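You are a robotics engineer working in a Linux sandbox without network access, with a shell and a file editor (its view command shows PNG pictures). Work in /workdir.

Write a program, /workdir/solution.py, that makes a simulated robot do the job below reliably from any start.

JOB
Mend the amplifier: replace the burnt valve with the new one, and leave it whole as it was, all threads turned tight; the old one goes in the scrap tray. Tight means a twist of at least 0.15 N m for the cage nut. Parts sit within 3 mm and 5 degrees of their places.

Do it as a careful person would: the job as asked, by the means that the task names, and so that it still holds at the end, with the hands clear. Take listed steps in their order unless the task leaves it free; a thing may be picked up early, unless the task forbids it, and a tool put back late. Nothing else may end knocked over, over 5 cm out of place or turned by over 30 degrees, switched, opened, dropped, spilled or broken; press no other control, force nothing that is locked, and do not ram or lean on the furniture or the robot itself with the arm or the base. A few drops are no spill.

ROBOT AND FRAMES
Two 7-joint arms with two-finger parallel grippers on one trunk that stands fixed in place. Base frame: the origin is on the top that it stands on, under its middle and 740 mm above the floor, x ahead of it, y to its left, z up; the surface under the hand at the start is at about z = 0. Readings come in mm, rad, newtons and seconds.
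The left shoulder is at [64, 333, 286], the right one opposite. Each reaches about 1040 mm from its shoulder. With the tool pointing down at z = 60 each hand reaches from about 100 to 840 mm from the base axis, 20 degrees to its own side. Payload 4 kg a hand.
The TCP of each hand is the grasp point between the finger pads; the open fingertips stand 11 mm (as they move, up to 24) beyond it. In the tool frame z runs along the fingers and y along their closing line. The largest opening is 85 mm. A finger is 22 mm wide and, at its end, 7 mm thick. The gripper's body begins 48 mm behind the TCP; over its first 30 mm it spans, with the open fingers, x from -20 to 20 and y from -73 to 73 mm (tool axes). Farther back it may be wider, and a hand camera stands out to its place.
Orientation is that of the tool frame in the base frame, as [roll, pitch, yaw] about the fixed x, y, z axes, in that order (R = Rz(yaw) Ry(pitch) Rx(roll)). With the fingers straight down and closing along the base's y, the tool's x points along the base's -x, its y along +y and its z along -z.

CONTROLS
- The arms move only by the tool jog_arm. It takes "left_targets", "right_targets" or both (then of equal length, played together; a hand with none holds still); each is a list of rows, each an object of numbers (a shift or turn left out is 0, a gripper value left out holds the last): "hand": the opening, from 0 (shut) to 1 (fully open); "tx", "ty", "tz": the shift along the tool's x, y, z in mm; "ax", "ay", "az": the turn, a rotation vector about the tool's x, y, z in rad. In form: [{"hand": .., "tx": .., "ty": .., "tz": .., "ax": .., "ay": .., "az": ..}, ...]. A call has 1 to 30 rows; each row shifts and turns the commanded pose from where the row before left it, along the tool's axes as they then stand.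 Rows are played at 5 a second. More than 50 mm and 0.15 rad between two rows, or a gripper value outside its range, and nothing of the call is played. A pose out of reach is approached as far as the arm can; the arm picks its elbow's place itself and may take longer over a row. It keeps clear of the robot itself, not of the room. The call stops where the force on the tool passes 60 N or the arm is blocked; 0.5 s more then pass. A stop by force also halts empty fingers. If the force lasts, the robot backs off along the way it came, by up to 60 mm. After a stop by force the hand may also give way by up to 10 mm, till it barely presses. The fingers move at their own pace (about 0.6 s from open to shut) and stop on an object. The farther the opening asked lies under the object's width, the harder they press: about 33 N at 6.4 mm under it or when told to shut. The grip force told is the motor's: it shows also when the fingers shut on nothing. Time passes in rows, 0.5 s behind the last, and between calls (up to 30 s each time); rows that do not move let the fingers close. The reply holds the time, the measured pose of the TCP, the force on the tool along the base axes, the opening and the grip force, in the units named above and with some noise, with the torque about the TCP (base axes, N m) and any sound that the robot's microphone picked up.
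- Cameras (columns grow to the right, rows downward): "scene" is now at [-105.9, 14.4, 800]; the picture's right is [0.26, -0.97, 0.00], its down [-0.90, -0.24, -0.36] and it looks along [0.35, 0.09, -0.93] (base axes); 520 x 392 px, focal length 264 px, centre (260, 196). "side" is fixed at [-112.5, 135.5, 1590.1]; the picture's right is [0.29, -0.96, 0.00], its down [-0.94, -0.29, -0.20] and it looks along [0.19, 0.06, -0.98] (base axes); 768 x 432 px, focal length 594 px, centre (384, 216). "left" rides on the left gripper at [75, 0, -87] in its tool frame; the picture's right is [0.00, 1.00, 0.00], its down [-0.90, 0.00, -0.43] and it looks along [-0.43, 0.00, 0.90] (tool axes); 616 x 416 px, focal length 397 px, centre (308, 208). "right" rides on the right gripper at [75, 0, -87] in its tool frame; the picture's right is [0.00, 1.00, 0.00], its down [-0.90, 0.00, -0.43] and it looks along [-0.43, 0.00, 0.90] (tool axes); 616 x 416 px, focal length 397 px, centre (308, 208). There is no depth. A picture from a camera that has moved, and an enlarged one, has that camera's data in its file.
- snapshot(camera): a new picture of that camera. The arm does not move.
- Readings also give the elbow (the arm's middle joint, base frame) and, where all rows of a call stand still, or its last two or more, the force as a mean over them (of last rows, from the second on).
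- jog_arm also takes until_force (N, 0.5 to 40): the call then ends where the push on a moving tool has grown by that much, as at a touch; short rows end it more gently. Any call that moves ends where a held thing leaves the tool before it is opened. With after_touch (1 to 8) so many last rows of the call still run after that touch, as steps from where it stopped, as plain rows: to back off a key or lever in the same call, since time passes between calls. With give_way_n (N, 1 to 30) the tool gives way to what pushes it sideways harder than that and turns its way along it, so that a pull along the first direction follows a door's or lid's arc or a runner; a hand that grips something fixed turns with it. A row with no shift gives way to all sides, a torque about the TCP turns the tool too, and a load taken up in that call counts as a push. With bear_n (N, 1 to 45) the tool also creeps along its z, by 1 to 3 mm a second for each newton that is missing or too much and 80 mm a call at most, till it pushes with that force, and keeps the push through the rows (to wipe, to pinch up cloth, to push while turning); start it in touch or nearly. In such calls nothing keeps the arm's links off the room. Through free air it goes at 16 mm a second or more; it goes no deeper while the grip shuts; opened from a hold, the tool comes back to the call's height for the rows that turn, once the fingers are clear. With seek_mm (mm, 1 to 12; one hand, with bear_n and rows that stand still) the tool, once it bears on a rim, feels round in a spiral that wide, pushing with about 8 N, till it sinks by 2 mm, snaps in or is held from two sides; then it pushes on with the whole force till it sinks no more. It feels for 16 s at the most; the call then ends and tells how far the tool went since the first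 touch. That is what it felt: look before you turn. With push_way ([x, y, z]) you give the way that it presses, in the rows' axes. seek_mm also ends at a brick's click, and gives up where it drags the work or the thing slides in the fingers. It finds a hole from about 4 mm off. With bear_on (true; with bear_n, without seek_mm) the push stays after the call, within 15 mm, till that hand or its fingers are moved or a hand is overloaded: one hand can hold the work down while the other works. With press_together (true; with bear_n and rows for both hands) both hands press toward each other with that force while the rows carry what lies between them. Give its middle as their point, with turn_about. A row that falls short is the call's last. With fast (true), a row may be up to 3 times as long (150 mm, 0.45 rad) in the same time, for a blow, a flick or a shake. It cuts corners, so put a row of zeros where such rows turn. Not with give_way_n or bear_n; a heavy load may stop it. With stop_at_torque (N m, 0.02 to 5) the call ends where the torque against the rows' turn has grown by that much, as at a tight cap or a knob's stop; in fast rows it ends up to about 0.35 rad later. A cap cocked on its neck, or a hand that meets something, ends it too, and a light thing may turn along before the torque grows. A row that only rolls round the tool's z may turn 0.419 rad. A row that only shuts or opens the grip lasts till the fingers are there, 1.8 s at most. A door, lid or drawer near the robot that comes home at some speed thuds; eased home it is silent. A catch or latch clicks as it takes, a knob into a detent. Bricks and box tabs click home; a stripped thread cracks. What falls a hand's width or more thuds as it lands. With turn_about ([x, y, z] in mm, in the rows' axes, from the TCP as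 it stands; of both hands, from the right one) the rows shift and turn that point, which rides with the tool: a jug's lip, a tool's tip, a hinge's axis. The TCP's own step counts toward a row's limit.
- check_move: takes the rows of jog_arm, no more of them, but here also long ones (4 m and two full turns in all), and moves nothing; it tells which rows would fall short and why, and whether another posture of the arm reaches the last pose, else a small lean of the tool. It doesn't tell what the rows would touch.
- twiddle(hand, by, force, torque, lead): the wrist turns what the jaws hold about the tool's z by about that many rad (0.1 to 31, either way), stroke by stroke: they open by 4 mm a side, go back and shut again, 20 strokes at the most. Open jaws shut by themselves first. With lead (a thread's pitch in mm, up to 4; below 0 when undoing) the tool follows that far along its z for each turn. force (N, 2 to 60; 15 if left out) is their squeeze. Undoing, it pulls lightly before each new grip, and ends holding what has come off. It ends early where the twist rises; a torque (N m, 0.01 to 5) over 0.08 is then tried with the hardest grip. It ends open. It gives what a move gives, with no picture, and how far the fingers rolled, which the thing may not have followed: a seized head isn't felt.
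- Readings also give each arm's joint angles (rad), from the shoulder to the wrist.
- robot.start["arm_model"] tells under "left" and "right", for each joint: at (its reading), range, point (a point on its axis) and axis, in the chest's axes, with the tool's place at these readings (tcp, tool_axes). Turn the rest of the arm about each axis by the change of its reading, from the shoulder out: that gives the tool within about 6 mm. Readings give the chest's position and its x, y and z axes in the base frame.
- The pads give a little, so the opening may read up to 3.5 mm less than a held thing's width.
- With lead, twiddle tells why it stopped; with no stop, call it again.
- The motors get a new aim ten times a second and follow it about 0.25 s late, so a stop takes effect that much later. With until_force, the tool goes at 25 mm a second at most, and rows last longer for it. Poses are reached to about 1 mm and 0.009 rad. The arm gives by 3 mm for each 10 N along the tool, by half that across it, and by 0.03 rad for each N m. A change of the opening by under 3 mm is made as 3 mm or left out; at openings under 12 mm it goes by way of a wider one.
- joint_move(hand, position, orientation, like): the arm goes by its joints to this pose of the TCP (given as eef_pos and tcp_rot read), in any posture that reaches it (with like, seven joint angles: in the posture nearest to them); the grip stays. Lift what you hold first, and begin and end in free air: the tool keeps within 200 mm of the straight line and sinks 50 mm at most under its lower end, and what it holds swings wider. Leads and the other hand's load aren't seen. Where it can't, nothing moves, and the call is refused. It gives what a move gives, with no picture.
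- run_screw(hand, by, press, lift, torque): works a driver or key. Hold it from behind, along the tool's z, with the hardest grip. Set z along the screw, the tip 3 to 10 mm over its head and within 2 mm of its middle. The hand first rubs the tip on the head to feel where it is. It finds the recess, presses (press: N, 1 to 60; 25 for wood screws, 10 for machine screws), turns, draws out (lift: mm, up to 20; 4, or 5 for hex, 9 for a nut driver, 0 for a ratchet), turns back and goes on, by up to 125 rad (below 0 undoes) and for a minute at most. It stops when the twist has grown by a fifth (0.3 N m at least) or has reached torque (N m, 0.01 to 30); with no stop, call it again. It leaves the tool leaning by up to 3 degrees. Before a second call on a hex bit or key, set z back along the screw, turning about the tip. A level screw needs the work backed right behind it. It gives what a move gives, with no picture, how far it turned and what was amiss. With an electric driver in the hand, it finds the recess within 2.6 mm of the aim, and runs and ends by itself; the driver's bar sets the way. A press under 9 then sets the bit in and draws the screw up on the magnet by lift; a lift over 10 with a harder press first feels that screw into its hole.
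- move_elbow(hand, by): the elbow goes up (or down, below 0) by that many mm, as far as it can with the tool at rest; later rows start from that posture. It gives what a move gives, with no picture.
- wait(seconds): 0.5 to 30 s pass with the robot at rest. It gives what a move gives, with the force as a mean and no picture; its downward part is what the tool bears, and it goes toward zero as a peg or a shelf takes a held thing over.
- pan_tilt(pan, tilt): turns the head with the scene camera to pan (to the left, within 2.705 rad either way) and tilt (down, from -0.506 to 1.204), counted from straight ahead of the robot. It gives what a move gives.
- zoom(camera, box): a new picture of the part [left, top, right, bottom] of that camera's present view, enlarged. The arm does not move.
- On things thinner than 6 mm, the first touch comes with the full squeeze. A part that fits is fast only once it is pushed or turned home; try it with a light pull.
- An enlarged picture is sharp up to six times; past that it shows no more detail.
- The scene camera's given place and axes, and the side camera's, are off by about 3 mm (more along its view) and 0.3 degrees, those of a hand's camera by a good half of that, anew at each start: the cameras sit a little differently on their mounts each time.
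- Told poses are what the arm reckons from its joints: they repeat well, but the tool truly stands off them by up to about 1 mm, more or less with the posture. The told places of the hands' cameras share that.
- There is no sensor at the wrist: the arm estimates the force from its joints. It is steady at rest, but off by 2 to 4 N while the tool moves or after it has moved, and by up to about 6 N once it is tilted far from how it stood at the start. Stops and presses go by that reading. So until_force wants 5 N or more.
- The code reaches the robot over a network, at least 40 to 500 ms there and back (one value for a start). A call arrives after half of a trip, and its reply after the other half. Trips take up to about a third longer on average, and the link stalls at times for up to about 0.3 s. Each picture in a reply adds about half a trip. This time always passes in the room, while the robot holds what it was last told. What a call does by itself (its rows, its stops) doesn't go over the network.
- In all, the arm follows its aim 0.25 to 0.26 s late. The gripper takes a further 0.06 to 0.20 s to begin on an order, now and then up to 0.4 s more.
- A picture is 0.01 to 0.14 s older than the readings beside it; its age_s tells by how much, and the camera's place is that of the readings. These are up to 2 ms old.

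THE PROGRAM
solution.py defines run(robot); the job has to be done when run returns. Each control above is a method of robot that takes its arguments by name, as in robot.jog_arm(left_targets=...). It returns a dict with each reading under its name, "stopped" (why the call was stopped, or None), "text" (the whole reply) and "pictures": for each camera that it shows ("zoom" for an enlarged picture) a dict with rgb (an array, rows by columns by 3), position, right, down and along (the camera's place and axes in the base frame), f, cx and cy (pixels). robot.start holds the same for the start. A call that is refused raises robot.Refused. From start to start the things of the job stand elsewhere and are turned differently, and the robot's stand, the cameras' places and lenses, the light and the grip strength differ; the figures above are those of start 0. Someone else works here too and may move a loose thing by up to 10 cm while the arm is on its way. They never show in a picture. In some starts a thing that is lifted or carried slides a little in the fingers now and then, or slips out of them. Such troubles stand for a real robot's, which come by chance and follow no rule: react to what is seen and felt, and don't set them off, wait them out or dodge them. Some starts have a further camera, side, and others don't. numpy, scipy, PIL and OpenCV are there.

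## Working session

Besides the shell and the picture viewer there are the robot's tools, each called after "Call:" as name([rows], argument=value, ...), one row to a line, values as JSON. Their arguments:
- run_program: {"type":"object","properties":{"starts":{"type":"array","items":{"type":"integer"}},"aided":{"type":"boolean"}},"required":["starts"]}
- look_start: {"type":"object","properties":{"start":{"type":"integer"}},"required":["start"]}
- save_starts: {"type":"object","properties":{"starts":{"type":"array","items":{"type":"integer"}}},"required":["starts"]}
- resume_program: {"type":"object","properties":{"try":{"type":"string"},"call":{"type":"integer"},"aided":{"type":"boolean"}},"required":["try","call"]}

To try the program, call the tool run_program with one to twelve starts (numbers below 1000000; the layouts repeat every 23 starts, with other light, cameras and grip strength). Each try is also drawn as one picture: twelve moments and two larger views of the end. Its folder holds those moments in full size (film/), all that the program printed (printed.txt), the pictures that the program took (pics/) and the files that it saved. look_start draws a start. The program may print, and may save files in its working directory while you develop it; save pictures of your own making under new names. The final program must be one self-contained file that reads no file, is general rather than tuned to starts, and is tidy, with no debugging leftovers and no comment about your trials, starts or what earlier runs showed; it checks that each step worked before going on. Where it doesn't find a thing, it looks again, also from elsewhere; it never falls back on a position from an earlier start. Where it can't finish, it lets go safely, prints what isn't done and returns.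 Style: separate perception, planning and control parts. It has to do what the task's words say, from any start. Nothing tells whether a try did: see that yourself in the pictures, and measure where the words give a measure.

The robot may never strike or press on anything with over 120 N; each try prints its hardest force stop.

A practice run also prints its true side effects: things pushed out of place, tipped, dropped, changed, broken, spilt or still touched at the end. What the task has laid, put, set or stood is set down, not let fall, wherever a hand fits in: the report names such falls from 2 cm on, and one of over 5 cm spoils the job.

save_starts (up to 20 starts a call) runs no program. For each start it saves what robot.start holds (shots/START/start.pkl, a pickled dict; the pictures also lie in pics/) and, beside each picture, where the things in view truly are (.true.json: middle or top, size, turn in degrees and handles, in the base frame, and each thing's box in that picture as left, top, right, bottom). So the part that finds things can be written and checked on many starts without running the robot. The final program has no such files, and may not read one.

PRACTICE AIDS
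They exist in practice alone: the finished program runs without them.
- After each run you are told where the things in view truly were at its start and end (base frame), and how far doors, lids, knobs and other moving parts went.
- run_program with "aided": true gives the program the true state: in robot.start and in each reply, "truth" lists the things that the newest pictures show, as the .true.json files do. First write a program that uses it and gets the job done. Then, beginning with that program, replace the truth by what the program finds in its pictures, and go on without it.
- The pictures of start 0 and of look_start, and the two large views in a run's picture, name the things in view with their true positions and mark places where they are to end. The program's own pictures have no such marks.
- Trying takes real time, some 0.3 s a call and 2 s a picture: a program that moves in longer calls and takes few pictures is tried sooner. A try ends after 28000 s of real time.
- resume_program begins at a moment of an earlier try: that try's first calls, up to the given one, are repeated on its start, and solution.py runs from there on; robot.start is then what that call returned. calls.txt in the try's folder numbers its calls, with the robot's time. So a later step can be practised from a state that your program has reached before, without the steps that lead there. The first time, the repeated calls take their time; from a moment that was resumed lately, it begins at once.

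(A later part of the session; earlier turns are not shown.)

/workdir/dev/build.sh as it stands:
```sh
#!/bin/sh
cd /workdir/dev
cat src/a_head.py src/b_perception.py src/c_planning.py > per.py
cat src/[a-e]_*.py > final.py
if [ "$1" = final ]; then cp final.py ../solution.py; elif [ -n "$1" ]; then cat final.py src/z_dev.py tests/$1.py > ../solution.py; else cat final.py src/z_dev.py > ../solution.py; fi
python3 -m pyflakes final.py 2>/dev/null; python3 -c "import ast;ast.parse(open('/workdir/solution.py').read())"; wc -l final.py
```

```bash
cd /workdir/dev; cat src/e_job.py
```

```text
# ======================================================================================================
# Control: the job
# ======================================================================================================

LOOKOUTS = (([300, -60, 430], -0.1), ([270, -300, 400], 0.15), ([290, 30, 430], -0.35))   # hand and head
NUT_TORQUE = 0.25
PRESS_LIMIT = 48.0


class Job:
    def __init__(self, robot):
        self.robot = robot
        self.arm = Arm(robot, "right")
        self.mount = np.zeros(6)
        self.amplifier = self.free = None
        self.cage, self.clamp = Thing(CAGE, offset=0), Thing(CLAMP, offset=0)
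        self.parts = [Thing(NUT, offset=-STUD), Thing(NUT, offset=STUD), self.cage,
                      Thing(CAP, offset=-PIN), Thing(CAP, offset=PIN), self.clamp]
        self.tray, self.burnt_valve, self.new_valve = Thing(TRAY), Thing(VALVE), Thing(VALVE)
        self.loose = []         # things that are neither in the amplifier nor in the hand
        self.held = None
        self.lever = None       # from the TCP to the held thing's middle, in the tool's frame
        self.twist = 0.0        # the held thing's yaw less the hand's
        self.slant = 0.0        # the hand's tilt at which the held thing is level

    def steps(self):
        return ([("find the amplifier, the new valve and the tray", self.prepare)]
                + [(f"take off a {part.kind.name}", self.take_off, part) for part in self.parts]
                + [("put the burnt valve in the scrap tray", self.scrap_burnt_valve),
                   ("plug in the new valve", self.put_in, self.new_valve)]
                + [(f"put back a {part.kind.name}", self.put_in, part) for part in self.parts[::-1]])

    def home(self, thing):
        return home_pose(self.amplifier, thing.kind, thing.offset)

    def boxes(self, but=None):
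        closed = self.cage not in self.loose and self.cage is not self.held
        things = [box for thing in self.loose if thing is not but for box in boxes_of(thing)]
        return SURROUNDINGS + amplifier_boxes(self.amplifier, closed) + things

    def choose_spot(self, thing):
        """Choose a place on the table for a thing, other than those chosen so far."""
        taken = [Box(part.spot, part.kind.size) for part in {thing, *self.parts} if part.spot is not None]
        thing.spot = parking_pose(thing.kind, self.free, self.boxes(but=thing) + taken)

    # ---- Looking ----

    def look(self):
        return View(self.robot.snapshot(camera="right")["pictures"]["right"], self.mount)

    def zoom(self, view, place):
        pixel, half = view.project(place[:3]), 80 / view.mm_per_pixel(place)
        corner = np.clip(pixel - half, 0, np.maximum(view.size - 2 * half, 0))
        box = np.minimum([corner, corner + 2 * half], view.size).astype(int).ravel().tolist()
        return View(self.robot.zoom(camera="right", box=box)["pictures"]["zoom"], self.mount)

    def look_from_head(self, lookout):
        place, pan = lookout
        self.arm.travel(place, [120], height=place[2])
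        self.robot.pan_tilt(pan=pan, tilt=1.2)
        return View(self.robot.snapshot(camera="scene")["pictures"]["scene"])

    def look_over_amplifier(self):
        self.arm.travel(shifted(self.amplifier, 35, z=290)[:3], self.amplifier[3:], opening=FULL_OPENING)
        return self.look()

    def prepare(self):
        left = Arm(self.robot, "left")
        for arm in (left, self.arm):
            arm.move([min(arm.aim[0], 300), *arm.aim[1:]])
        left.swing_to_rest()
        if not any(self.survey(self.look_from_head(lookout)) and self.measure_amplifier() for lookout in LOOKOUTS):
            raise Unfinished("the amplifier, the valve stand or the tray was not found")
        self.find(self.new_valve, radius=45)
        for part in sorted(self.parts, key=lambda part: -part.kind.size[0]):
            part.pose = self.home(part)
            self.choose_spot(part)

    def survey(self, view):
        amplifier = find_by_colour(view, AMPLIFIER, is_dark, 130, 180)
        tray = find_by_colour(view, TRAY, is_orange, 20, 90)
        stand = find_by_colour(view, STAND, is_wood, 22, 90)
        if amplifier is None or tray is None or stand is None:
            return False
        self.amplifier, self.free = amplifier, free_table(view)
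        self.tray.pose, self.new_valve.pose = tray, stand + [0, 0, IN_STAND, 0]
        self.loose = [self.tray, Thing(STAND, stand), self.new_valve]
        return True

    def measure_amplifier(self):
        """Look at both nuts from several sides. That fixes the amplifier's pose and the camera's mount."""
        fit = locate(self.look_over_amplifier(), closed_cage_shape, self.amplifier, 25, 5)
        if fit.support < 0.3:
            return False
        sightings, places = [], [home_pose(fit.pose, NUT, offset) for offset in (STUD, -STUD)]
        for index, place in enumerate(places):
            low, high = stroke_range(place)
            for z, yaw in ((265, working_yaw(NUT, place)), (245, high), (218, low)):
                self.arm.travel([*place[:2], z], [yaw], opening=FULL_OPENING if z > 230 else 55)
                view = self.look()
                nut = locate(view, nut_shape, place, 8)
                if nut.support < 0.45:
                    return False
                bore = refine(view, bore_shape, nut.pose, [3, 3, 0, 0]).pose
                sightings.append((view.picture, index, view.project(bore[:3] + [0, 0, 15])))
        self.mount, (first, second) = calibrate(sightings, [place[:2] for place in places])
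        self.amplifier = np.array([*(first + second) / 2, 0, bearing(first - second)])
        return abs(apart(first, second) - 2 * STUD) < 1.5

    def amplifier_moved(self, view):
        """Check the amplifier's pose in a picture, and correct it if it is clearly another."""
        fit = locate(view, chassis_shape, self.amplifier, 8, 2)
        if fit.support < 0.38:
            fit = locate(view, chassis_shape, self.amplifier, 120, 25)
        moved = fit.support > 0.5 and (apart(fit.pose, self.amplifier) > 2.5
                                       or abs(fit.pose[3] - self.amplifier[3]) > 1.2)
        if moved:
            self.amplifier = fit.pose
        return moved

    def hover(self, thing, foot):
        """Go over a part's home, as high as when its foot is held at `foot`. Returns the picture from there."""
        kind = thing.kind
        for _ in range(4):
            home = self.home(thing)
            if self.held:
                self.carry([*home[:2], foot], working_yaw(kind, home, self.slant))
            else:
                self.arm.travel([*home[:2], foot + kind.grip], [working_yaw(kind, home)], opening=kind.opening)
            view = self.look()
            if not self.amplifier_moved(view):
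                return view
        raise Unfinished("the amplifier does not stay in place")

    def height_in_place(self, thing, view):
        """How far above its home a part is seen to be; None if it is not seen there."""
        kind = thing.kind
        fit = locate_height(view, kind.shape, self.home(thing), 3, kind.rim - kind.home + 1)
        return fit.pose[2] - kind.home if fit.support >= 0.7 * kind.support else None

    def seen_in_place(self, thing, radius):
        """Correct a thing's pose by a new picture. Returns whether it is seen within a radius of it."""
        swing = 15 if thing.lean == 90 else 0 if thing.kind.round else 2 + radius / 3
        fit = locate(self.look(), thing.shape, thing.pose, radius, swing)
        seen = fit.support >= 0.85 * thing.kind.support
        if seen:
            thing.pose = fit.pose
        return seen

    def go_to_look(self, poses):
        """Take the open hand to each of the poses that it can reach, in turn."""
        for *place, yaw in poses:
            if self.arm.can_follow(self.arm.way_to(place, [yaw])):
                self.arm.travel(place, [yaw], opening=FULL_OPENING)
                yield True

    def is_credible(self, thing, fit):
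        """Whether a fit is a good one, and not that of another part."""
        others = [part.pose if part in self.loose else self.home(part) for part in self.parts
                  if part is not thing and part.kind.round]
        return fit.support >= thing.kind.support and all(apart(fit.pose, other) > 12 for other in others)

    def identify(self, thing):
        """Look at a thing from close by, from several sides if need be, and take its pose and lean."""
        boxes = self.boxes(but=thing)
        for _ in self.go_to_look(viewpoints(thing, boxes)[:3]):
            view, guesses = self.look(), []
            if thing.kind in (NUT, CAP):
                guesses = resting_places(view, view.project(thing.pose[:3] + [0, 0, 10]), boxes)
            fit, lean = max((recognise(view, thing.kind, guess, 20) for guess in guesses or [thing.pose]),
                            key=lambda option: option[0].merit)
            if self.is_credible(thing, fit):
                thing.pose, thing.lean = fit.pose, lean
                return True
        return False

    def sightings(self, thing):
        """The fits and leans with which a new picture seems to show a thing, the surest first."""
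        kind, view, boxes = thing.kind, self.look(), self.boxes(but=thing)
        if kind.round:
            radius = kind.size[2] / 2 + 4
            places = [place for pixel in small_things(view, kind.size[0])
                      for place in resting_places(view, pixel, boxes) if self.is_credible(thing, Fit(place, 1, 0))]
            options = [recognise(self.zoom(view, place), kind, place, radius)
                       for place in likeliest(view, kind, places, radius)]
        else:
            options = [recognise(view, kind, np.append(view.meets(view.centre, 0), 90), 150)]
        return sorted((option for option in options if self.is_credible(thing, option[0])),
                      key=lambda option: -option[0].support)[:2]

    def find(self, thing, radius=12):
        """Look for a loose thing where it was last, and then all over the table."""
        if thing.lean == 0 and any(self.go_to_look(viewpoints(thing, self.boxes(but=thing)))):
            if self.seen_in_place(thing, radius):
                return
        elif self.identify(thing) and (thing.lean != 90 or self.identify(thing)):
            return
        for _ in self.go_to_look(search_stations(thing.pose)):
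            for fit, thing.lean in self.sightings(thing):
                thing.pose = fit.pose
                if self.identify(thing):
                    return
            self.arm.unwind()
        raise Unfinished(f"the {thing.kind.name} was not found")

    # ---- Holding ----

    def held_pose(self):
        foot = self.arm.position + self.arm.axes @ self.lever - self.held.middle
        return np.append(foot, self.arm.yaw + self.twist)

    def note_hold(self, pose):
        self.lever = self.arm.axes.T @ (pose[:3] + self.held.middle - self.arm.position)
        self.twist = nearest_angle(pose[3] - self.arm.yaw, 0, 360 if self.held.lean else 180)

    def watch_hold(self, view):
        """See how far the held part has slid down in the fingers."""
        fit = locate_height(view, self.held.shape, self.held_pose(), 12, 4)
        if fit.support >= 0.8 * self.held.kind.support:
            self.note_hold(fit.pose)

    def tcp_height(self, foot):
        """The TCP's height at which the held part's foot is at this one."""
        return foot + self.arm.position[2] - self.held_pose()[2]

    def way_to_carry(self, foot, yaw):
        """Waypoints that bring the held part's foot to a place. A small part is kept low, in case it slips."""
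        arm, kind = self.arm, self.held.kind
        hang = self.held.middle - attitude(yaw, self.slant) @ self.lever
        if kind in (CAGE, VALVE) or self.slant or arm.angles[1] or (kind is CLAMP and abs(arm.yaw - 90) > 30):
            return arm.way_to(foot[:3] + hang, [yaw, self.slant], max(CRUISE, 212 + hang[2]))
        points = low_route(arm.position, foot[:3] + hang, kind, hang[2], self.boxes())
        return [*np.column_stack([points, np.linspace(arm.angles[0], yaw, len(points))]), foot[:3] + hang]

    def carry(self, foot, yaw):
        self.arm.move(*self.way_to_carry(foot, yaw), step=40)

    def bring(self, pose):
        """Move the held part to a pose close by."""
        now = self.held_pose()
        turn = None if self.held.kind.round else self.arm.yaw + nearest_angle(pose[3] - now[3], 0)
        self.arm.settle(self.arm.position + pose[:3] - now[:3], turn)

    def take_hold(self, thing, width):
        """Shut the fingers. Returns whether the thing, of this width, is between them."""
        opening = self.arm.width
        self.arm.grip(0)
        if abs(self.arm.width - width) > (10 if width == ASKEW_WIDTH else 2.5):
            self.arm.grip(opening)
            return False
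        self.held, self.arm.held_width, self.slant = thing, self.arm.width, self.arm.angles[1]
        self.note_hold(thing.pose)
        return True

    def let_go(self, opening):
        self.arm.unload()
        self.held = None
        self.arm.grip(opening)

    def descend_on(self, thing, yaw=None):
        """Lower the open hand round a thing. Returns whether it got there freely."""
        goal = grasp_point(thing, *self.arm.angles[:2])
        self.arm.settle(goal + [0, 0, 30], yaw)
        if self.arm.feel(goal[2], force=8, step=5) and self.arm.feel(goal[2], force=8):
            return False
        self.arm.settle(goal, yaw)
        return True

    def reach_for(self, thing, failed):
        """Bring the open hand over a loose thing, for the best grasp that the arm can do. Returns that grasp."""
        for grasp in grasps(thing, self.boxes(but=thing), failed)[:60]:
            tcp = grasp_point(thing, grasp.yaw, grasp.tilt)
            way = self.arm.way_to(tcp + [0, 0, 35], [grasp.yaw, grasp.tilt])
            if self.arm.can_follow(way + [tcp]):
                self.arm.move(*way, opening=grasp_opening(thing, grasp.width))
                return grasp
        raise Unreachable(f"the {thing.kind.name} lies where the hand cannot get at it")

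    def grasp_loose(self, thing, grasp):
        """Take a thing that lies under the open hand, and lift it. Returns whether that worked."""
        if self.seen_in_place(thing, 12):
            any_yaw = thing.kind.round and thing.lean != 90 or grasp.width == ASKEW_WIDTH
            yaw = None if any_yaw else nearest_angle(thing.pose[3], grasp.yaw)
            if self.descend_on(thing, yaw) and self.seen_in_place(thing, 3) and self.take_hold(thing, grasp.width):
                if self.seen_in_place(thing, 3) or thing.lean:
                    self.note_hold(thing.pose)
                    self.loose.remove(thing)
                    self.arm.rise(30, step=10)
                    return True
                self.let_go(grasp_opening(thing, grasp.width))
        self.arm.rise(60, step=20)
        return False

    def pick_up(self, thing):
        """Get a loose thing upright into the hand. One that has fallen over is turned, set down and taken anew."""
        failed = []
        for _ in range(10):
            self.arm.unwind()
            self.find(thing)
            grasp = self.reach_for(thing, failed)
            if not self.grasp_loose(thing, grasp):
                failed.append(grasp)
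                thing.lean = thing.lean or None
                continue
            found = replace(thing)
            thing.lean, self.slant = grasp.lean_after, grasp.tilt_after
            if not thing.lean and (thing.kind is VALVE or not self.slant):
                return
            self.set_right(thing, found, grasp)
            failed.clear()
        raise Unfinished(f"the {thing.kind.name} could not be picked up")

    def set_right(self, thing, found, grasp):
        """Set the held thing down so that the next grasp is a better one."""
        for _ in range(3):
            options = [] if thing.spot is None else placings(replace(found, spot=thing.spot), grasp, self.boxes())
            for yaw, after in options:
                if self.arm.can_follow(self.way_to_carry(thing.spot, yaw)):
                    self.twist = after.pose[3] - yaw
                    self.set_down(thing, yaw)
                    thing.lean = None
                    return
            self.choose_spot(thing)
        raise Unfinished(f"the {thing.kind.name} could not be set upright")

    def set_down(self, thing, yaw=90):
        """Set the held thing on the table, at its spot or at another one if something is there."""
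        for _ in range(4):
            self.carry(thing.spot[:3] + [0, 0, 30], yaw)
            self.watch_hold(self.look())
            touched = self.arm.feel(self.tcp_height(-8))
            if touched and self.held_pose()[2] > 4:
                touched = self.arm.feel(self.tcp_height(-8))
                self.watch_hold(self.look())
            if touched and self.held_pose()[2] < 8:
                thing.pose = self.held_pose() * [1, 1, 0, 1]
                self.let_go(grasp_opening(thing, self.arm.width))
                self.loose.append(thing)
                self.arm.rise(40, step=15)
                return True
            self.arm.rise(30, step=10)
            self.choose_spot(thing)
        raise Unfinished(f"the {thing.kind.name} could not be set down")

    def note_drop(self, thing):
        """After a slip, see whether the part has landed on its seat; otherwise it is loose somewhere below."""
        thing.pose, self.held = self.held_pose() * [1, 1, 0, 1], None
        self.loose += [thing] * (thing not in self.loose)
        thing.lean = None
        if apart(thing.pose, self.home(thing)) < 15:
            height = self.height_in_place(thing, self.hover(thing, thing.kind.rim + 45))
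            if height is not None:
                thing.pose, thing.lean = self.home(thing) + [0, 0, height, 0], 0
                self.loose.remove(thing)

    def deliver(self, thing, put_down):
        """Do `put_down` with the thing in the hand, fetching it first, and again if it slips out."""
        for _ in range(5):
            try:
                if thing in self.loose:
                    self.pick_up(thing)
                elif not self.held:
                    self.arm.unwind()
                    (self.unscrew if thing.kind is NUT else self.pull_out)(thing)
                if put_down(thing):
                    return
                if thing.kind is not VALVE:
                    self.set_down(thing)
            except Dropped:
                self.note_drop(thing)
        raise Unfinished(f"the {thing.kind.name} could not be put in its place")

    # ---- Taking apart ----

    def grasp_in_place(self, thing, yaw=None):
        kind, foot = thing.kind, thing.pose[2]
        for _ in range(3):
            self.hover(thing, foot + 40)
            thing.pose = self.home(thing) + [0, 0, foot - kind.home, 0]
            if yaw is not None:
                self.arm.move([*self.arm.aim, yaw])
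            if self.descend_on(thing, None if kind.round else thing.pose[3]) and self.take_hold(thing, kind.width):
                return
            self.arm.rise(40, step=15)
        raise Unfinished(f"the {kind.name} could not be gripped")

    def pull_out(self, thing):
        """Draw a part straight up off its seat, slowly while that holds it back."""
        self.grasp_in_place(thing)
        start = self.arm.position[2]
        while self.arm.position[2] < start + 8 or self.arm.push < -8:
            if self.arm.push < -PRESS_LIMIT or self.arm.aim[2] > start + 40:
                self.arm.rise(GIVE * self.arm.push, step=2)
                self.let_go(thing.kind.opening)
                raise Unfinished(f"the {thing.kind.name} does not come off")
            self.arm.rise(2.5)
        self.arm.rise(25, step=10)

    def unscrew(self, nut):
        """Turn a nut up, half a turn a stroke, until a light pull takes it off."""
        self.grasp_in_place(nut, stroke_range(self.home(nut))[0])
        self.held = self.arm.held_width = None
        for batch, strokes in enumerate((round(13 - 2 * (nut.pose[2] - NUT.home)), 2, 2, 4, 6)):
            for count in range(strokes):
                self.arm.stroke(-1, 21 if count else 15, sink=0 if batch else -0.5)
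                if count < strokes - 1:
                    self.arm.stroke(1, 34)
            height = self.arm.position[2]
            nut.pose[2] = height - NUT.grip
            if self.take_hold(nut, NUT.width) and not self.arm.feel(height + 14, force=7, step=2):
                return
            self.arm.settle([*nut.pose[:2], height])
            self.let_go(34)
            if strokes > 0:
                self.arm.stroke(1, 34)
        raise Unfinished("the cage nut does not come off")

    def take_off(self, part):
        """Take a part off and park it. If it falls into a tight corner, it waits there until more is clear."""
        try:
            self.deliver(part, self.set_down)
        except Unreachable:
            if part.pose[2] > 1:
                raise
            return
        if not self.seen_in_place(part, 6):
            part.lean = None
            self.find(part)

    def scrap_burnt_valve(self):
        valve = self.burnt_valve
        self.arm.unwind()
        valve.offset = find_burnt_side(self.look_over_amplifier(), self.amplifier)
        for offset in (-SOCKET, SOCKET):
            if valve.offset is None:
                valve.offset = find_burnt_side(self.hover(Thing(VALVE, offset=offset), 187), self.amplifier)
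        if valve.offset is None:
            raise Unfinished("neither valve looks burnt")
        valve.pose, self.new_valve.offset = self.home(valve), valve.offset
        self.deliver(valve, self.lay_in_tray)

    def tray_seen(self, radius, swing):
        fit = locate(self.look(), TRAY.shape, self.tray.pose, radius, swing)
        if fit.support >= TRAY.support:
            self.tray.pose = fit.pose
        return fit.support >= TRAY.support

    def go_over_tray(self):
        """Go to where the camera sees the tray, and return a path into it that the arm can follow."""
        for lookout in LOOKOUTS:
            paths = tray_paths(self.tray.pose, self.boxes(but=self.tray)) or [tray_path(self.tray.pose[:2], 160)]
            first = paths[0][0]
            self.arm.travel([*first[:2], 290], [min(first[3], 140)])
            self.arm.move(first)
            if self.tray_seen(20, 8) or self.tray_seen(120, 45):
                for path in tray_paths(self.tray.pose, self.boxes(but=self.tray))[:20]:
                    if self.arm.can_follow(path):
                        return path
                raise Unfinished("the scrap tray is out of reach")
            self.arm.move([*first[:2], 290, 140, 0, 0])
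            found = find_by_colour(self.look_from_head(lookout), TRAY, is_orange, 20, 90)
            self.tray.pose = self.tray.pose if found is None else found
        raise Unfinished("the scrap tray was not found")

    def lay_in_tray(self, _valve):
        for _ in range(4):
            above, tipped, near, down = self.go_over_tray()
            planned, lowest = self.tray.pose, down[2] - 20
            self.arm.move(above, tipped, near)
            landed = self.arm.feel(lowest)
            if landed and self.arm.position[2] > 62:
                landed = self.arm.feel(lowest)
            if landed and self.arm.position[2] < 68 and self.tray_seen(10, 4) and apart(planned, self.tray.pose) < 15:
                self.let_go(VALVE.opening)
                self.arm.move(self.arm.aim - 30 * self.arm.aim_axes[:, 2] + [0, 0, 40], step=20)
            else:
                self.arm.rise(40, step=20)
            self.arm.move(tipped, above)
            inside = not self.held and is_dark(tray_floor(self.look(), self.tray.pose)).mean() > 0.06
            self.arm.move([*above[:2], 290, 140, 0, 0])
            if inside:
                return True
            if not self.held:
                raise Unfinished("the burnt valve is not seen in the scrap tray")
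        raise Unfinished("the burnt valve could not be laid in the scrap tray")

    # ---- Putting together ----

    def enter(self, part):
        """Lower the held part onto its studs, pins or socket, feeling for them. Returns whether it is on."""
        kind = part.kind
        clear = {CAGE: 200, VALVE: 145}.get(kind, kind.rim + 25)
        view = self.hover(part, clear)
        self.watch_hold(view)
        home = self.home(part)
        if kind is VALVE:
            socket = locate(view, socket_shape, home, 3)
            home = socket.pose if socket.support > 0.6 else home
        self.bring(np.array([*home[:2], clear, home[3]]))
        self.arm.feel(self.tcp_height(kind.rim + 8), force=8, step=5)
        self.arm.sounds.clear()
        for shift in probing_offsets(1.3 if kind is VALVE else 1.7):
            self.bring(np.array([*(home[:2] + shift), max(kind.rim, self.held_pose()[2]) + 5, home[3]]))
            touched = self.arm.feel(self.tcp_height(kind.home - 4), step=2)
            self.watch_hold(self.look())
            if touched and self.held_pose()[2] < kind.entered:
                return True
            self.arm.rise(max(kind.rim - self.held_pose()[2], 0) + 1, step=5)
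        self.arm.rise(15, step=5)
        return False

    def press(self):
        """Push down until something snaps in or the force is as high as it should get."""
        spot = self.arm.position[:2]
        for _ in range(40):
            if self.arm.heard("snap") or self.arm.push > PRESS_LIMIT:
                break
            self.arm.move(self.arm.aim + [*0.6 * (spot - self.arm.position[:2]), -1.5])
        return self.arm.heard("snap")

    def insert(self, part):
        """Put the held part in its place and let go. Returns False, still holding it, if it won't go on."""
        kind = part.kind
        if not self.enter(part):
            return False
        snapped = kind in (VALVE, CAP) and self.press()
        self.let_go(min(kind.opening, 42))
        self.arm.rise(35, step=15)
        if kind in (VALVE, CAP) and not snapped:
            self.push_home(part)
        return True

    def touch_top(self, part):
        """Lay the shut fingertips on a part. Returns how far above its home it is."""
        home = self.home(part)
        seated = home[2] + part.kind.size[2] + FINGERTIP
        self.arm.move([*home[:2], seated + 20, self.arm.angles[0], 0, 0])
        self.arm.grip(0)
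        self.arm.settle([*home[:2], seated + 15])
        self.arm.feel(seated - 5, step=2)
        return self.arm.position[2] - seated

    def push_home(self, part):
        """Press on the top of a part that has not snapped in."""
        done = abs(self.touch_top(part)) < 1.5 or self.press()
        self.arm.rise(35, step=5)
        if not done:
            raise Unfinished(f"the {part.kind.name} does not snap in")

    def check_home(self, part):
        """See that a part sits in its place; where the picture leaves a doubt, feel it."""
        height = self.height_in_place(part, self.look())
        if height is None or abs(height) > 1.5:
            height = self.touch_top(part)
            self.arm.rise(35, step=15)
        if abs(height) > 2.8:
            raise Unfinished(f"the {part.kind.name} does not sit in its place")

    def screw_down(self, nut):
        """Turn a nut that sits on its stud down, until it is both low and tight."""
        tight = False
        for _ in range(8):
            self.arm.unwind()
            height = self.height_in_place(nut, self.hover(nut, NUT.home + 35))
            if height is None:
                raise Unfinished("the cage nut is not seen on its stud")
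            if tight and height < 1.2:
                return
            nut.pose = self.home(nut) + [0, 0, max(height - 0.5, 0), 0]
            low, high = stroke_range(nut.pose)
            self.arm.move([*self.arm.aim, low if tight else high])
            if not self.descend_on(nut):
                continue
            if tight:
                self.arm.stroke(-1, 15)
                self.arm.grip(34)
            for _ in range(int((height - 0.8) / 0.5)):
                if self.arm.stroke(1, 21, 0.5, stop_at_torque=0.45):
                    break
                self.arm.stroke(-1, 34)
            tight = self.arm.tighten(NUT_TORQUE)
            self.arm.grip(NUT.opening)
            self.arm.rise(35, step=15)
        raise Unfinished("the cage nut does not get tight")

    def put_in(self, part):
        self.deliver(part, self.insert)
        if part.kind is NUT:
            self.screw_down(part)
        elif part.kind is not CAP:
            self.check_home(part)

    def withdraw(self):
        """Set down what is still held, and take the hand away."""
        if self.held:
            self.choose_spot(self.held)
            self.set_down(self.held)
        place, yaw, _ = RESTS["right"]
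        self.arm.travel(place, [yaw], height=290, opening=FULL_OPENING)


def run(robot):
    job = Job(robot)
    steps = job.steps()
    try:
        while steps:
            _, action, *arguments = steps[0]
            action(*arguments)
            steps.pop(0)
    except (Unfinished, Dropped, robot.Refused) as reason:
        print(f"Stopped: {reason}. Not done: {'; '.join(step[0] for step in steps)}.")
    try:
        job.withdraw()
    except (Unfinished, Dropped, robot.Refused) as reason:
        print(f"The hand could not be withdrawn: {reason}.")
    if not steps:
        print("The amplifier is mended.")
```

```bash
cd /workdir/dev; cat src/z_dev.py; cat tests/drop.py; cat ts.sh lg.sh; ls ../runs | tail -20
```

```text
# ---------------- development logging ----------------
import builtins, json, functools, traceback
np.set_printoptions(precision=1, suppress=True, linewidth=220)
_log = open('log.txt', 'w'); _state = dict(truth=[], n=0, job=None, clock=0, depth=0)
def log(*a): builtins.print(*a, file=_log, flush=True)
def _near(name, X):
    c = [t for t in _state['truth'] if name in t['name'] and 'centre' in t]
    if not c: return None
    t = min(c, key=lambda t: np.linalg.norm(np.array([*t['centre'][:2], t['foot_top_z'][0]])-X[:3]))
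    return np.array([*t['centre'][:2], t['foot_top_z'][0]])-X[:3], t['tilt']
class _Robot:
    def __init__(s, r): s.r = r; s.start = r.start; s.Refused = r.Refused; s.n = 0
    def __getattr__(s, name):
        def f(**k):
            s.n += 1
            try: r = getattr(s.r, name)(**k)
            except s.Refused as e: log('  REFUSED', name, e); raise
            if 'truth' in r: _state['truth'] = r['truth']
            if 'right_eef_pos' in r and name != 'check_move':
                _state['clock'] = r['clock']; g = lambda k: np.array(r['right_'+k])
                extra = [l for l in r['text'].split('\n') if not l.startswith(('left_', 'right_', 'chest', 'head', 'clock', 'stopped')) and 'joints allow' not in l]
                log(f"  #{s.n} [{r['clock']}] {name} {len(k.get('right_targets', []))}{[x for x in k if 'targets' not in x] or ''} p={g('eef_pos')} F={g('ft_force')} Mz={g('moment')[2]} w={g('gripper_width')} g={g('finger_force')} q={g('joint angles')}", (r['stopped'] or '')[:110], extra or '')
            elif name == 'check_move': log(f'  #{s.n} check_move', {k: v for k, v in r.items() if 'short' in k}, r['text'][:200].replace('\n', ' | '))
            else:
                _state['n'] += 1; log(f'  #{s.n} {name}', k, 'pic', _state['n'])
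                p = list(r['pictures'].values())[0]; d = {k: np.asarray(v).tolist() for k, v in p.items() if k != 'rgb'}; j = _state['job']
                d.update(truth=r.get('truth', []), mount=j.mount.tolist(), tcp=j.arm.position.tolist(), R=j.arm.axes.tolist(), width=j.arm.width, amp=None if j.amplifier is None else j.amplifier.tolist())
                from PIL import Image
                Image.fromarray(p['rgb']).save(f"s{_state['n']:03d}.png"); json.dump(d, open(f"s{_state['n']:03d}.json", 'w'))
            return r
        return f
def _fmt(x):
    if isinstance(x, Thing): return f'<{x.kind.name} {x.pose} lean={x.lean}>'
    if isinstance(x, Grasp): return 'Grasp'+str(np.array(x, float))
    if isinstance(x, Kind): return x.name
    if isinstance(x, View): return 'view'
    if isinstance(x, Fit): return f'{x.pose} s={x.support:.2f}'
    if callable(x): return getattr(x, '__name__', 'f')
    if isinstance(x, (tuple, list)): return '('+', '.join(_fmt(y) for y in x)+')'
    if isinstance(x, float): return f'{x:.2f}'
    return str(x)
_NAMES = dict(nut_shape='cage nut', cap_shape='clamp cap', clamp_shape='valve clamp', cage_shape='valve cage', valve_shape='new valve', tray_shape='scrap tray')
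def _wrap_fit(f):
    def g(view, shape, guess, *a):
        r = f(view, shape, guess, *a); t = _near(_NAMES.get(shape.__name__, '??'), r.pose)
        log(f"FIT {f.__name__} pic{_state['n']} {shape.__name__} {_fmt(a[:2])} d={r.pose-guess} -> {_fmt(r)}", f'truth-fit={t[0]} tilt {t[1]}' if t else ''); return r
    return g
_locate, _recognise = locate, recognise
locate, locate_height = _wrap_fit(locate), _wrap_fit(locate_height)
def recognise(view, kind, guess, radius):
    global locate
    keep, locate = locate, _locate
    try: r = _recognise(view, kind, guess, radius)
    finally: locate = keep
    t = _near({CLAMP: 'valve clamp', CAGE: 'valve cage', VALVE: ' valve'}.get(kind, kind.name), r[0].pose)
    if r[0].support > 0.6 or view.mm_per_pixel(guess) < 0.7: log(f"REC pic{_state['n']} {kind.name} -> {_fmt(r[0])} m={r[0].merit:.0f} lean={r[1]}", f'truth-fit={t[0]} tilt {t[1]}' if t else '')
    return r
def _wrap(name, f):
    @functools.wraps(f)
    def g(*a, **k):
        args = a[1:] if isinstance(a[0], Job) else a[:1]
        log(f"CALL {name} {_fmt(args)[:150]}")
        try: r = f(*a, **k)
        except Exception as e: log('RAISE', name, type(e).__name__, e); raise
        j = _state['job']
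        if r is not None or j.held: log(f'RET {name}', _fmt(r)[:150] if r is not None else '', f'held={j.held_pose()} lever={j.lever}' if j.held else '')
        return r
    return g
for _n in 'take_off put_in scrap_burnt_valve measure_amplifier find sightings identify reach_for set_right note_drop pick_up set_down take_hold enter press push_home touch_top screw_down go_over_tray lay_in_tray check_home withdraw unscrew pull_out'.split():
    if hasattr(Job, _n): setattr(Job, _n, _wrap(_n, getattr(Job, _n)))
for _n in 'parking_pose find_burnt_side'.split(): globals()[_n] = _wrap(_n, globals()[_n])
_init = Job.__init__
def _job_init(s, robot): _state['job'] = s; _init(s, robot)
Job.__init__ = _job_init
_run = run
def run(robot):
    try: _run(_Robot(robot))
    except Exception: log(traceback.format_exc()); raise
    j = _state['job']; log('END', _state['clock'], 'mount', j.mount[:3], np.degrees(j.mount[3:])*10, 'amp', j.amplifier)


# ---------------- development test: let a part fall on purpose, then recover it ----------------
WHICH = 'nut'
def _let_fall(job, thing, rng, k):
    arm = job.arm
    share = rng.uniform(0.3, 0.8) if k % 2 else rng.uniform(0.0, 0.3)
    home = job.home(thing)
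    place = home[:2] + share * (thing.spot[:2] - home[:2]) + rng.normal(0, 25, 2)
    hang = job.tcp_height(0)
    foot = low_route(np.r_[place, 0], np.r_[place + 1, 0], thing.kind, hang, job.boxes())[0, 2] - hang
    tilt = rng.choice([0, 35, 50]) if foot < 60 else 0
    if not thing.kind.round: tilt = 0
    arm.travel([*place, foot + hang + 10], [90, tilt], height=max(CRUISE, 212 + hang))
    log('TEST drop', thing.kind.name, 'at', place, 'foot', foot, 'tilt', tilt)
    run_ = 45 * (thing.spot[:2] - home[:2]) / apart(thing.spot, home)
    arm.held_width = None
    arm.move(arm.aim + [*run_, 0], step=10, opening=thing.kind.opening)
    arm.call('wait', seconds=1.5)
    job.note_drop(thing)
def _test(robot):
    job = Job(robot); rng = np.random.default_rng(int(abs(robot.start['right_eef_pos'][1]) * 10 + robot.start['pictures']['scene']['f'] * 100))
    job.prepare()
    count = dict(nut=1, cap=4, clamp=6, valve=6)[WHICH]
    for part in job.parts[:count]: job.take_off(part)
    thing = job.parts[count - 1]
    for k in range(1, 5):
        try: job.pick_up(thing); _let_fall(job, thing, rng, k); job.take_off(thing)
        except Unfinished as e:
            print('FAILED', k, e, [(t['centre'], t['tilt']) for t in _state['truth'] if t['name'] == thing.kind.name]); log('TEST failed'); break
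        print('ok', k); log('TEST ok')
    job.withdraw()
_run = _test
#!/bin/sh
for d in /workdir/runs/$1*; do echo "== $(basename $d)"; grep -E "TEST|RET reach_for|RET identify|RET sightings|CALL set_right|RAISE (find|reach_for|set_right|set_down|pick_up)|RET take_hold F|held thing left" $d/log.txt | sed -E 's/RET //g; s/held=.*//; s/CALL set_right.*/SR/; s/reach_for Grasp//; s/identify True/L/; s/identify False/l/; s/sightings \(\)/s/; s/sightings.*/S/; s/.*held thing left.*/SLIP/; s/(foot [0-9]+)[.0-9]*/\1/; s/TEST //; s/\.( |\])/\1/g; s/ +/ /g' | cut -c1-90 | awk '{printf "%s", $0 " "} /^ok/{print ""}'; echo; done
#!/bin/sh
# lg.sh run from to
sed -E 's/ q=\[[^]]*\]//; s/  +/ /g; s/jog_arm/j/; s/; the commanded pose.*(\[.heard)/ \1/; s/; the commanded pose.*//' /workdir/runs/$1/log.txt | cut -c1-${W:-190} | sed -n "${2:-1},${3:-\$}p"
031_start1
031_start2
031_start3
031_start4
031_start5
032_start0
032_start2
032_start3
032_start6
032_start7
032_start8
033_start7
034_start7
035_start7
036_start0
036_start2
036_start3
036_start6
036_start7
036_start8
```

```bash
cd /workdir/dev && ./build.sh
```

```text
1592 final.py
```

Call:
run_program(starts=[24,29,31,32,33,35,36,37,40], aided=true)

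```text
start 24: the program ran to its end; ended at 1083 s after 522 calls; force stops 0; side effects: none; picture: runs/037_start24/film.png
truly, at the start (base frame, mm): amplifier chassis middle [240.0, 167.0, 94.0], turned -93.0 degrees; valve cage middle [197.0, 170.0, 128.0], turned -93.0 degrees; new valve middle [244.0, -89.0, 55.0], turned -171.0 degrees; cage nut middle [203.0, 266.0, 184.0], turned -93.0 degrees; cage nut middle [192.0, 74.0, 184.0], turned -93.0 degrees; scrap tray top [56.0, -156.0, 2.0], turned -108.0 degrees; amplifier leaflet middle [498.0, 432.0, 133.0], turned -95.0 degrees; valve stand middle [249.0, -118.0, 11.0], turned -81.0 degrees
truly, at the end (base frame, mm): amplifier chassis middle [240.0, 168.0, 94.0], turned -93.0 degrees; valve cage middle [198.0, 171.0, 128.0], turned -93.0 degrees; new valve middle [196.0, 142.0, 102.0], turned -173.0 degrees; cage nut middle [203.0, 266.0, 184.0], turned 74.0 degrees; cage nut middle [192.0, 74.0, 183.0], turned 27.0 degrees; burnt valve middle [55.0, -154.0, 19.0], turned -117.0 degrees; scrap tray top [56.0, -156.0, 2.0], turned -108.0 degrees; valve stand middle [248.0, -118.0, 11.0], turned -80.0 degrees; scrap tray middle [56.0, -156.0, 18.0], turned -108.0 degrees
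The amplifier is mended.

start 29: the program ran to its end; ended at 1228 s after 519 calls; force stops 0; side effects: none; picture: runs/037_start29/film.png
truly, at the start (base frame, mm): amplifier chassis middle [236.0, 134.0, 94.0], turned -68.0 degrees; valve cage middle [196.0, 118.0, 128.0], turned -68.0 degrees; good valve middle [185.0, 144.0, 102.0], turned -68.0 degrees; new valve middle [271.0, -79.0, 55.0], turned 152.0 degrees; cage nut middle [160.0, 207.0, 184.0], turned -68.0 degrees; cage nut middle [232.0, 29.0, 184.0], turned -68.0 degrees; scrap tray top [64.0, -166.0, 2.0], turned -59.0 degrees; valve stand middle [257.0, -105.0, 11.0], turned -118.0 degrees
truly, at the end (base frame, mm): amplifier chassis middle [236.0, 134.0, 94.0], turned -68.0 degrees; valve cage middle [195.0, 118.0, 128.0], turned -68.0 degrees; good valve middle [185.0, 144.0, 102.0], turned -68.0 degrees; new valve middle [206.0, 92.0, 102.0], turned 173.0 degrees; cage nut middle [160.0, 207.0, 183.0], turned 107.0 degrees; cage nut middle [232.0, 29.0, 183.0], turned 26.0 degrees; burnt valve middle [66.0, -157.0, 19.0], turned -110.0 degrees; scrap tray top [64.0, -166.0, 2.0], turned -59.0 degrees; valve stand middle [257.0, -105.0, 11.0], turned -118.0 degrees; scrap tray middle [64.0, -166.0, 18.0], turned -59.0 degrees; amplifier leaflet middle [465.0, 556.0, 133.0], turned -77.0 degrees
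The amplifier is mended.

start 31: the program ran to its end; ended at 1014 s after 482 calls; force stops 0; side effects: none; picture: runs/037_start31/film.png
truly, at the start (base frame, mm): amplifier chassis middle [182.0, 116.0, 94.0], turned -98.0 degrees; valve cage middle [139.0, 121.0, 128.0], turned -98.0 degrees; new valve middle [249.0, -175.0, 55.0], turned -175.0 degrees; cage nut middle [152.0, 217.0, 184.0], turned -98.0 degrees; cage nut middle [126.0, 26.0, 184.0], turned -98.0 degrees; scrap tray top [75.0, -175.0, 2.0], turned -98.0 degrees; valve stand middle [251.0, -205.0, 11.0], turned -85.0 degrees
truly, at the end (base frame, mm): amplifier chassis middle [182.0, 116.0, 94.0], turned -98.0 degrees; valve cage middle [140.0, 122.0, 127.0], turned -98.0 degrees; new valve middle [135.0, 94.0, 102.0], turned 177.0 degrees; cage nut middle [152.0, 217.0, 183.0], turned 65.0 degrees; cage nut middle [126.0, 26.0, 183.0], turned -11.0 degrees; burnt valve middle [84.0, -163.0, 19.0], turned -124.0 degrees; scrap tray top [75.0, -175.0, 2.0], turned -98.0 degrees; valve stand middle [251.0, -205.0, 11.0], turned -85.0 degrees; scrap tray middle [75.0, -175.0, 18.0], turned -98.0 degrees; amplifier leaflet middle [454.0, 482.0, 133.0], turned -84.0 degrees
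The amplifier is mended.

start 32: the program ran to its end; ended at 1038 s after 513 calls; force stops 0; side effects: none; picture: runs/037_start32/film.png
truly, at the start (base frame, mm): amplifier chassis middle [200.0, 134.0, 94.0], turned -91.0 degrees; valve cage middle [157.0, 135.0, 128.0], turned -91.0 degrees; new valve middle [338.0, -61.0, 55.0], turned 180.0 degrees; cage nut middle [159.0, 231.0, 184.0], turned -91.0 degrees; cage nut middle [155.0, 39.0, 184.0], turned -91.0 degrees; scrap tray top [53.0, -153.0, 2.0], turned -82.0 degrees; valve stand middle [338.0, -91.0, 11.0], turned -90.0 degrees; amplifier leaflet middle [444.0, 459.0, 133.0], turned -81.0 degrees
truly, at the end (base frame, mm): amplifier chassis middle [200.0, 134.0, 94.0], turned -91.0 degrees; valve cage middle [157.0, 135.0, 127.0], turned -91.0 degrees; new valve middle [157.0, 107.0, 102.0], turned 179.0 degrees; cage nut middle [159.0, 231.0, 183.0], turned 76.0 degrees; cage nut middle [155.0, 39.0, 183.0], turned -4.0 degrees; burnt valve middle [54.0, -151.0, 19.0], turned -117.0 degrees; scrap tray top [53.0, -153.0, 2.0], turned -82.0 degrees; valve stand middle [338.0, -91.0, 11.0], turned -90.0 degrees; scrap tray middle [53.0, -153.0, 18.0], turned -82.0 degrees; amplifier leaflet middle [444.0, 459.0, 133.0], turned -81.0 degrees
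The amplifier is mended.

start 33: the program ran to its end; ended at 1023 s after 490 calls; force stops 0; side effects: none; picture: runs/037_start33/film.png
truly, at the start (base frame, mm): amplifier chassis middle [219.0, 125.0, 94.0], turned -98.0 degrees; valve cage middle [176.0, 131.0, 128.0], turned -98.0 degrees; new valve middle [280.0, -125.0, 55.0], turned 171.0 degrees; cage nut middle [189.0, 226.0, 184.0], turned -98.0 degrees; cage nut middle [164.0, 36.0, 184.0], turned -98.0 degrees; scrap tray top [135.0, -132.0, 2.0], turned -104.0 degrees; valve stand middle [276.0, -155.0, 11.0], turned -99.0 degrees; amplifier leaflet middle [499.0, 396.0, 133.0], turned -92.0 degrees
truly, at the end (base frame, mm): amplifier chassis middle [219.0, 125.0, 94.0], turned -98.0 degrees; valve cage middle [177.0, 132.0, 127.0], turned -98.0 degrees; new valve middle [173.0, 103.0, 102.0], turned 161.0 degrees; cage nut middle [189.0, 226.0, 183.0], turned 66.0 degrees; cage nut middle [164.0, 36.0, 183.0], turned -4.0 degrees; burnt valve middle [131.0, -140.0, 19.0], turned -138.0 degrees; scrap tray top [135.0, -132.0, 2.0], turned -104.0 degrees; valve stand middle [276.0, -155.0, 11.0], turned -99.0 degrees; scrap tray middle [135.0, -132.0, 18.0], turned -104.0 degrees
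The amplifier is mended.

start 35: the program ran to its end; ended at 1022 s after 469 calls; force stops 0; side effects: none; picture: runs/037_start35/film.png
truly, at the start (base frame, mm): amplifier chassis middle [198.0, 72.0, 94.0], turned -85.0 degrees; valve cage middle [155.0, 68.0, 128.0], turned -85.0 degrees; new valve middle [189.0, -135.0, 55.0], turned -175.0 degrees; cage nut middle [147.0, 164.0, 184.0], turned -85.0 degrees; cage nut middle [163.0, -27.0, 184.0], turned -85.0 degrees; scrap tray top [48.0, -179.0, 2.0], turned -101.0 degrees; amplifier leaflet middle [455.0, 373.0, 133.0], turned -102.0 degrees; valve stand middle [192.0, -165.0, 11.0], turned -85.0 degrees
truly, at the end (base frame, mm): amplifier chassis middle [198.0, 72.0, 94.0], turned -85.0 degrees; valve cage middle [155.0, 68.0, 128.0], turned -85.0 degrees; new valve middle [158.0, 40.0, 102.0], turned -170.0 degrees; cage nut middle [147.0, 164.0, 183.0], turned 96.0 degrees; cage nut middle [163.0, -27.0, 183.0], turned 8.0 degrees; burnt valve middle [52.0, -190.0, 19.0], turned -99.0 degrees; scrap tray top [48.0, -179.0, 2.0], turned -101.0 degrees; valve stand middle [192.0, -165.0, 11.0], turned -85.0 degrees; scrap tray middle [48.0, -179.0, 18.0], turned -101.0 degrees
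The amplifier is mended.

start 36: the program ran to its end; ended at 606 s after 320 calls; force stops 0; side effects: none; picture: runs/037_start36/film.png
truly, at the start (base frame, mm): amplifier chassis middle [210.0, 88.0, 94.0], turned -94.0 degrees; valve cage middle [168.0, 91.0, 128.0], turned -94.0 degrees; new valve middle [212.0, -121.0, 55.0], turned -150.0 degrees; cage nut middle [174.0, 187.0, 184.0], turned -94.0 degrees; cage nut middle [161.0, -5.0, 184.0], turned -94.0 degrees; scrap tray top [57.0, -162.0, 2.0], turned -75.0 degrees; valve stand middle [227.0, -147.0, 11.0], turned -60.0 degrees
truly, at the end (base frame, mm): amplifier chassis middle [210.0, 88.0, 94.0], turned -94.0 degrees; valve clamp middle [354.0, -250.0, 21.0], turned -88.0 degrees; valve cage middle [482.0, -29.0, 73.0], turned -90.0 degrees; good valve middle [169.0, 119.0, 102.0], turned -94.0 degrees; new valve middle [166.0, 64.0, 102.0], turned -154.0 degrees; clamp cap middle [328.0, -259.0, 9.0], turned -85.0 degrees; clamp cap middle [468.0, -314.0, 9.0], turned -90.0 degrees; cage nut middle [366.0, -199.0, 8.0], turned 91.0 degrees; cage nut middle [475.0, -250.0, 8.0], turned 54.0 degrees; burnt valve middle [60.0, -164.0, 19.0], turned -111.0 degrees; scrap tray top [57.0, -162.0, 2.0], turned -75.0 degrees; valve stand middle [228.0, -147.0, 11.0], turned -60.0 degrees; scrap tray middle [57.0, -162.0, 18.0], turned -75.0 degrees
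Stopped: the clamp lies where the hand cannot get at it. Not done: put back a clamp; put back a clamp cap; put back a clamp cap; put back a cage; put back a cage nut; put back a cage nut.

start 37: the program ran to its end; ended at 1036 s after 507 calls; force stops 0; side effects: none; picture: runs/037_start37/film.png
truly, at the start (base frame, mm): amplifier chassis middle [197.0, 143.0, 94.0], turned -91.0 degrees; valve cage middle [154.0, 143.0, 128.0], turned -91.0 degrees; new valve middle [344.0, -45.0, 55.0], turned 167.0 degrees; cage nut middle [156.0, 239.0, 184.0], turned -91.0 degrees; cage nut middle [153.0, 47.0, 184.0], turned -91.0 degrees; scrap tray top [183.0, -127.0, 2.0], turned -96.0 degrees; amplifier leaflet middle [417.0, 397.0, 133.0], turned -89.0 degrees; valve stand middle [337.0, -74.0, 11.0], turned -103.0 degrees; scrap tray middle [183.0, -127.0, 18.0], turned -96.0 degrees
truly, at the end (base frame, mm): amplifier chassis middle [197.0, 143.0, 94.0], turned -91.0 degrees; valve cage middle [155.0, 144.0, 127.0], turned -91.0 degrees; new valve middle [154.0, 115.0, 102.0], turned 166.0 degrees; cage nut middle [156.0, 239.0, 183.0], turned 105.0 degrees; cage nut middle [153.0, 47.0, 183.0], turned -3.0 degrees; burnt valve middle [183.0, -122.0, 19.0], turned -117.0 degrees; scrap tray top [183.0, -127.0, 2.0], turned -96.0 degrees; valve stand middle [337.0, -74.0, 11.0], turned -103.0 degrees; scrap tray middle [183.0, -127.0, 18.0], turned -96.0 degrees; amplifier leaflet middle [417.0, 397.0, 133.0], turned -89.0 degrees
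The amplifier is mended.

start 40: the program ran to its end; ended at 1031 s after 476 calls; force stops 0; side effects: none; picture: runs/037_start40/film.png
truly, at the start (base frame, mm): amplifier chassis middle [209.0, 110.0, 94.0], turned -96.0 degrees; valve cage middle [167.0, 114.0, 128.0], turned -96.0 degrees; good valve middle [169.0, 142.0, 102.0], turned -96.0 degrees; new valve middle [263.0, -95.0, 55.0], turned 159.0 degrees; cage nut middle [176.0, 210.0, 184.0], turned -96.0 degrees; cage nut middle [157.0, 19.0, 184.0], turned -96.0 degrees; burnt valve middle [164.0, 86.0, 102.0], turned -96.0 degrees; scrap tray top [87.0, -180.0, 2.0], turned -93.0 degrees; amplifier leaflet middle [483.0, 493.0, 133.0], turned -90.0 degrees; valve stand middle [252.0, -123.0, 11.0], turned -111.0 degrees
truly, at the end (base frame, mm): amplifier chassis middle [209.0, 110.0, 94.0], turned -96.0 degrees; valve cage middle [167.0, 115.0, 127.0], turned -96.0 degrees; good valve middle [169.0, 142.0, 102.0], turned -96.0 degrees; new valve middle [164.0, 86.0, 102.0], turned 153.0 degrees; cage nut middle [176.0, 210.0, 183.0], turned 66.0 degrees; cage nut middle [157.0, 19.0, 183.0], turned -3.0 degrees; burnt valve middle [90.0, -179.0, 19.0], turned -115.0 degrees; scrap tray top [87.0, -180.0, 2.0], turned -93.0 degrees; valve stand middle [252.0, -123.0, 11.0], turned -111.0 degrees; scrap tray middle [87.0, -180.0, 18.0], turned -93.0 degrees; amplifier leaflet middle [483.0, 493.0, 133.0], turned -90.0 degrees
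The amplifier is mended.
```

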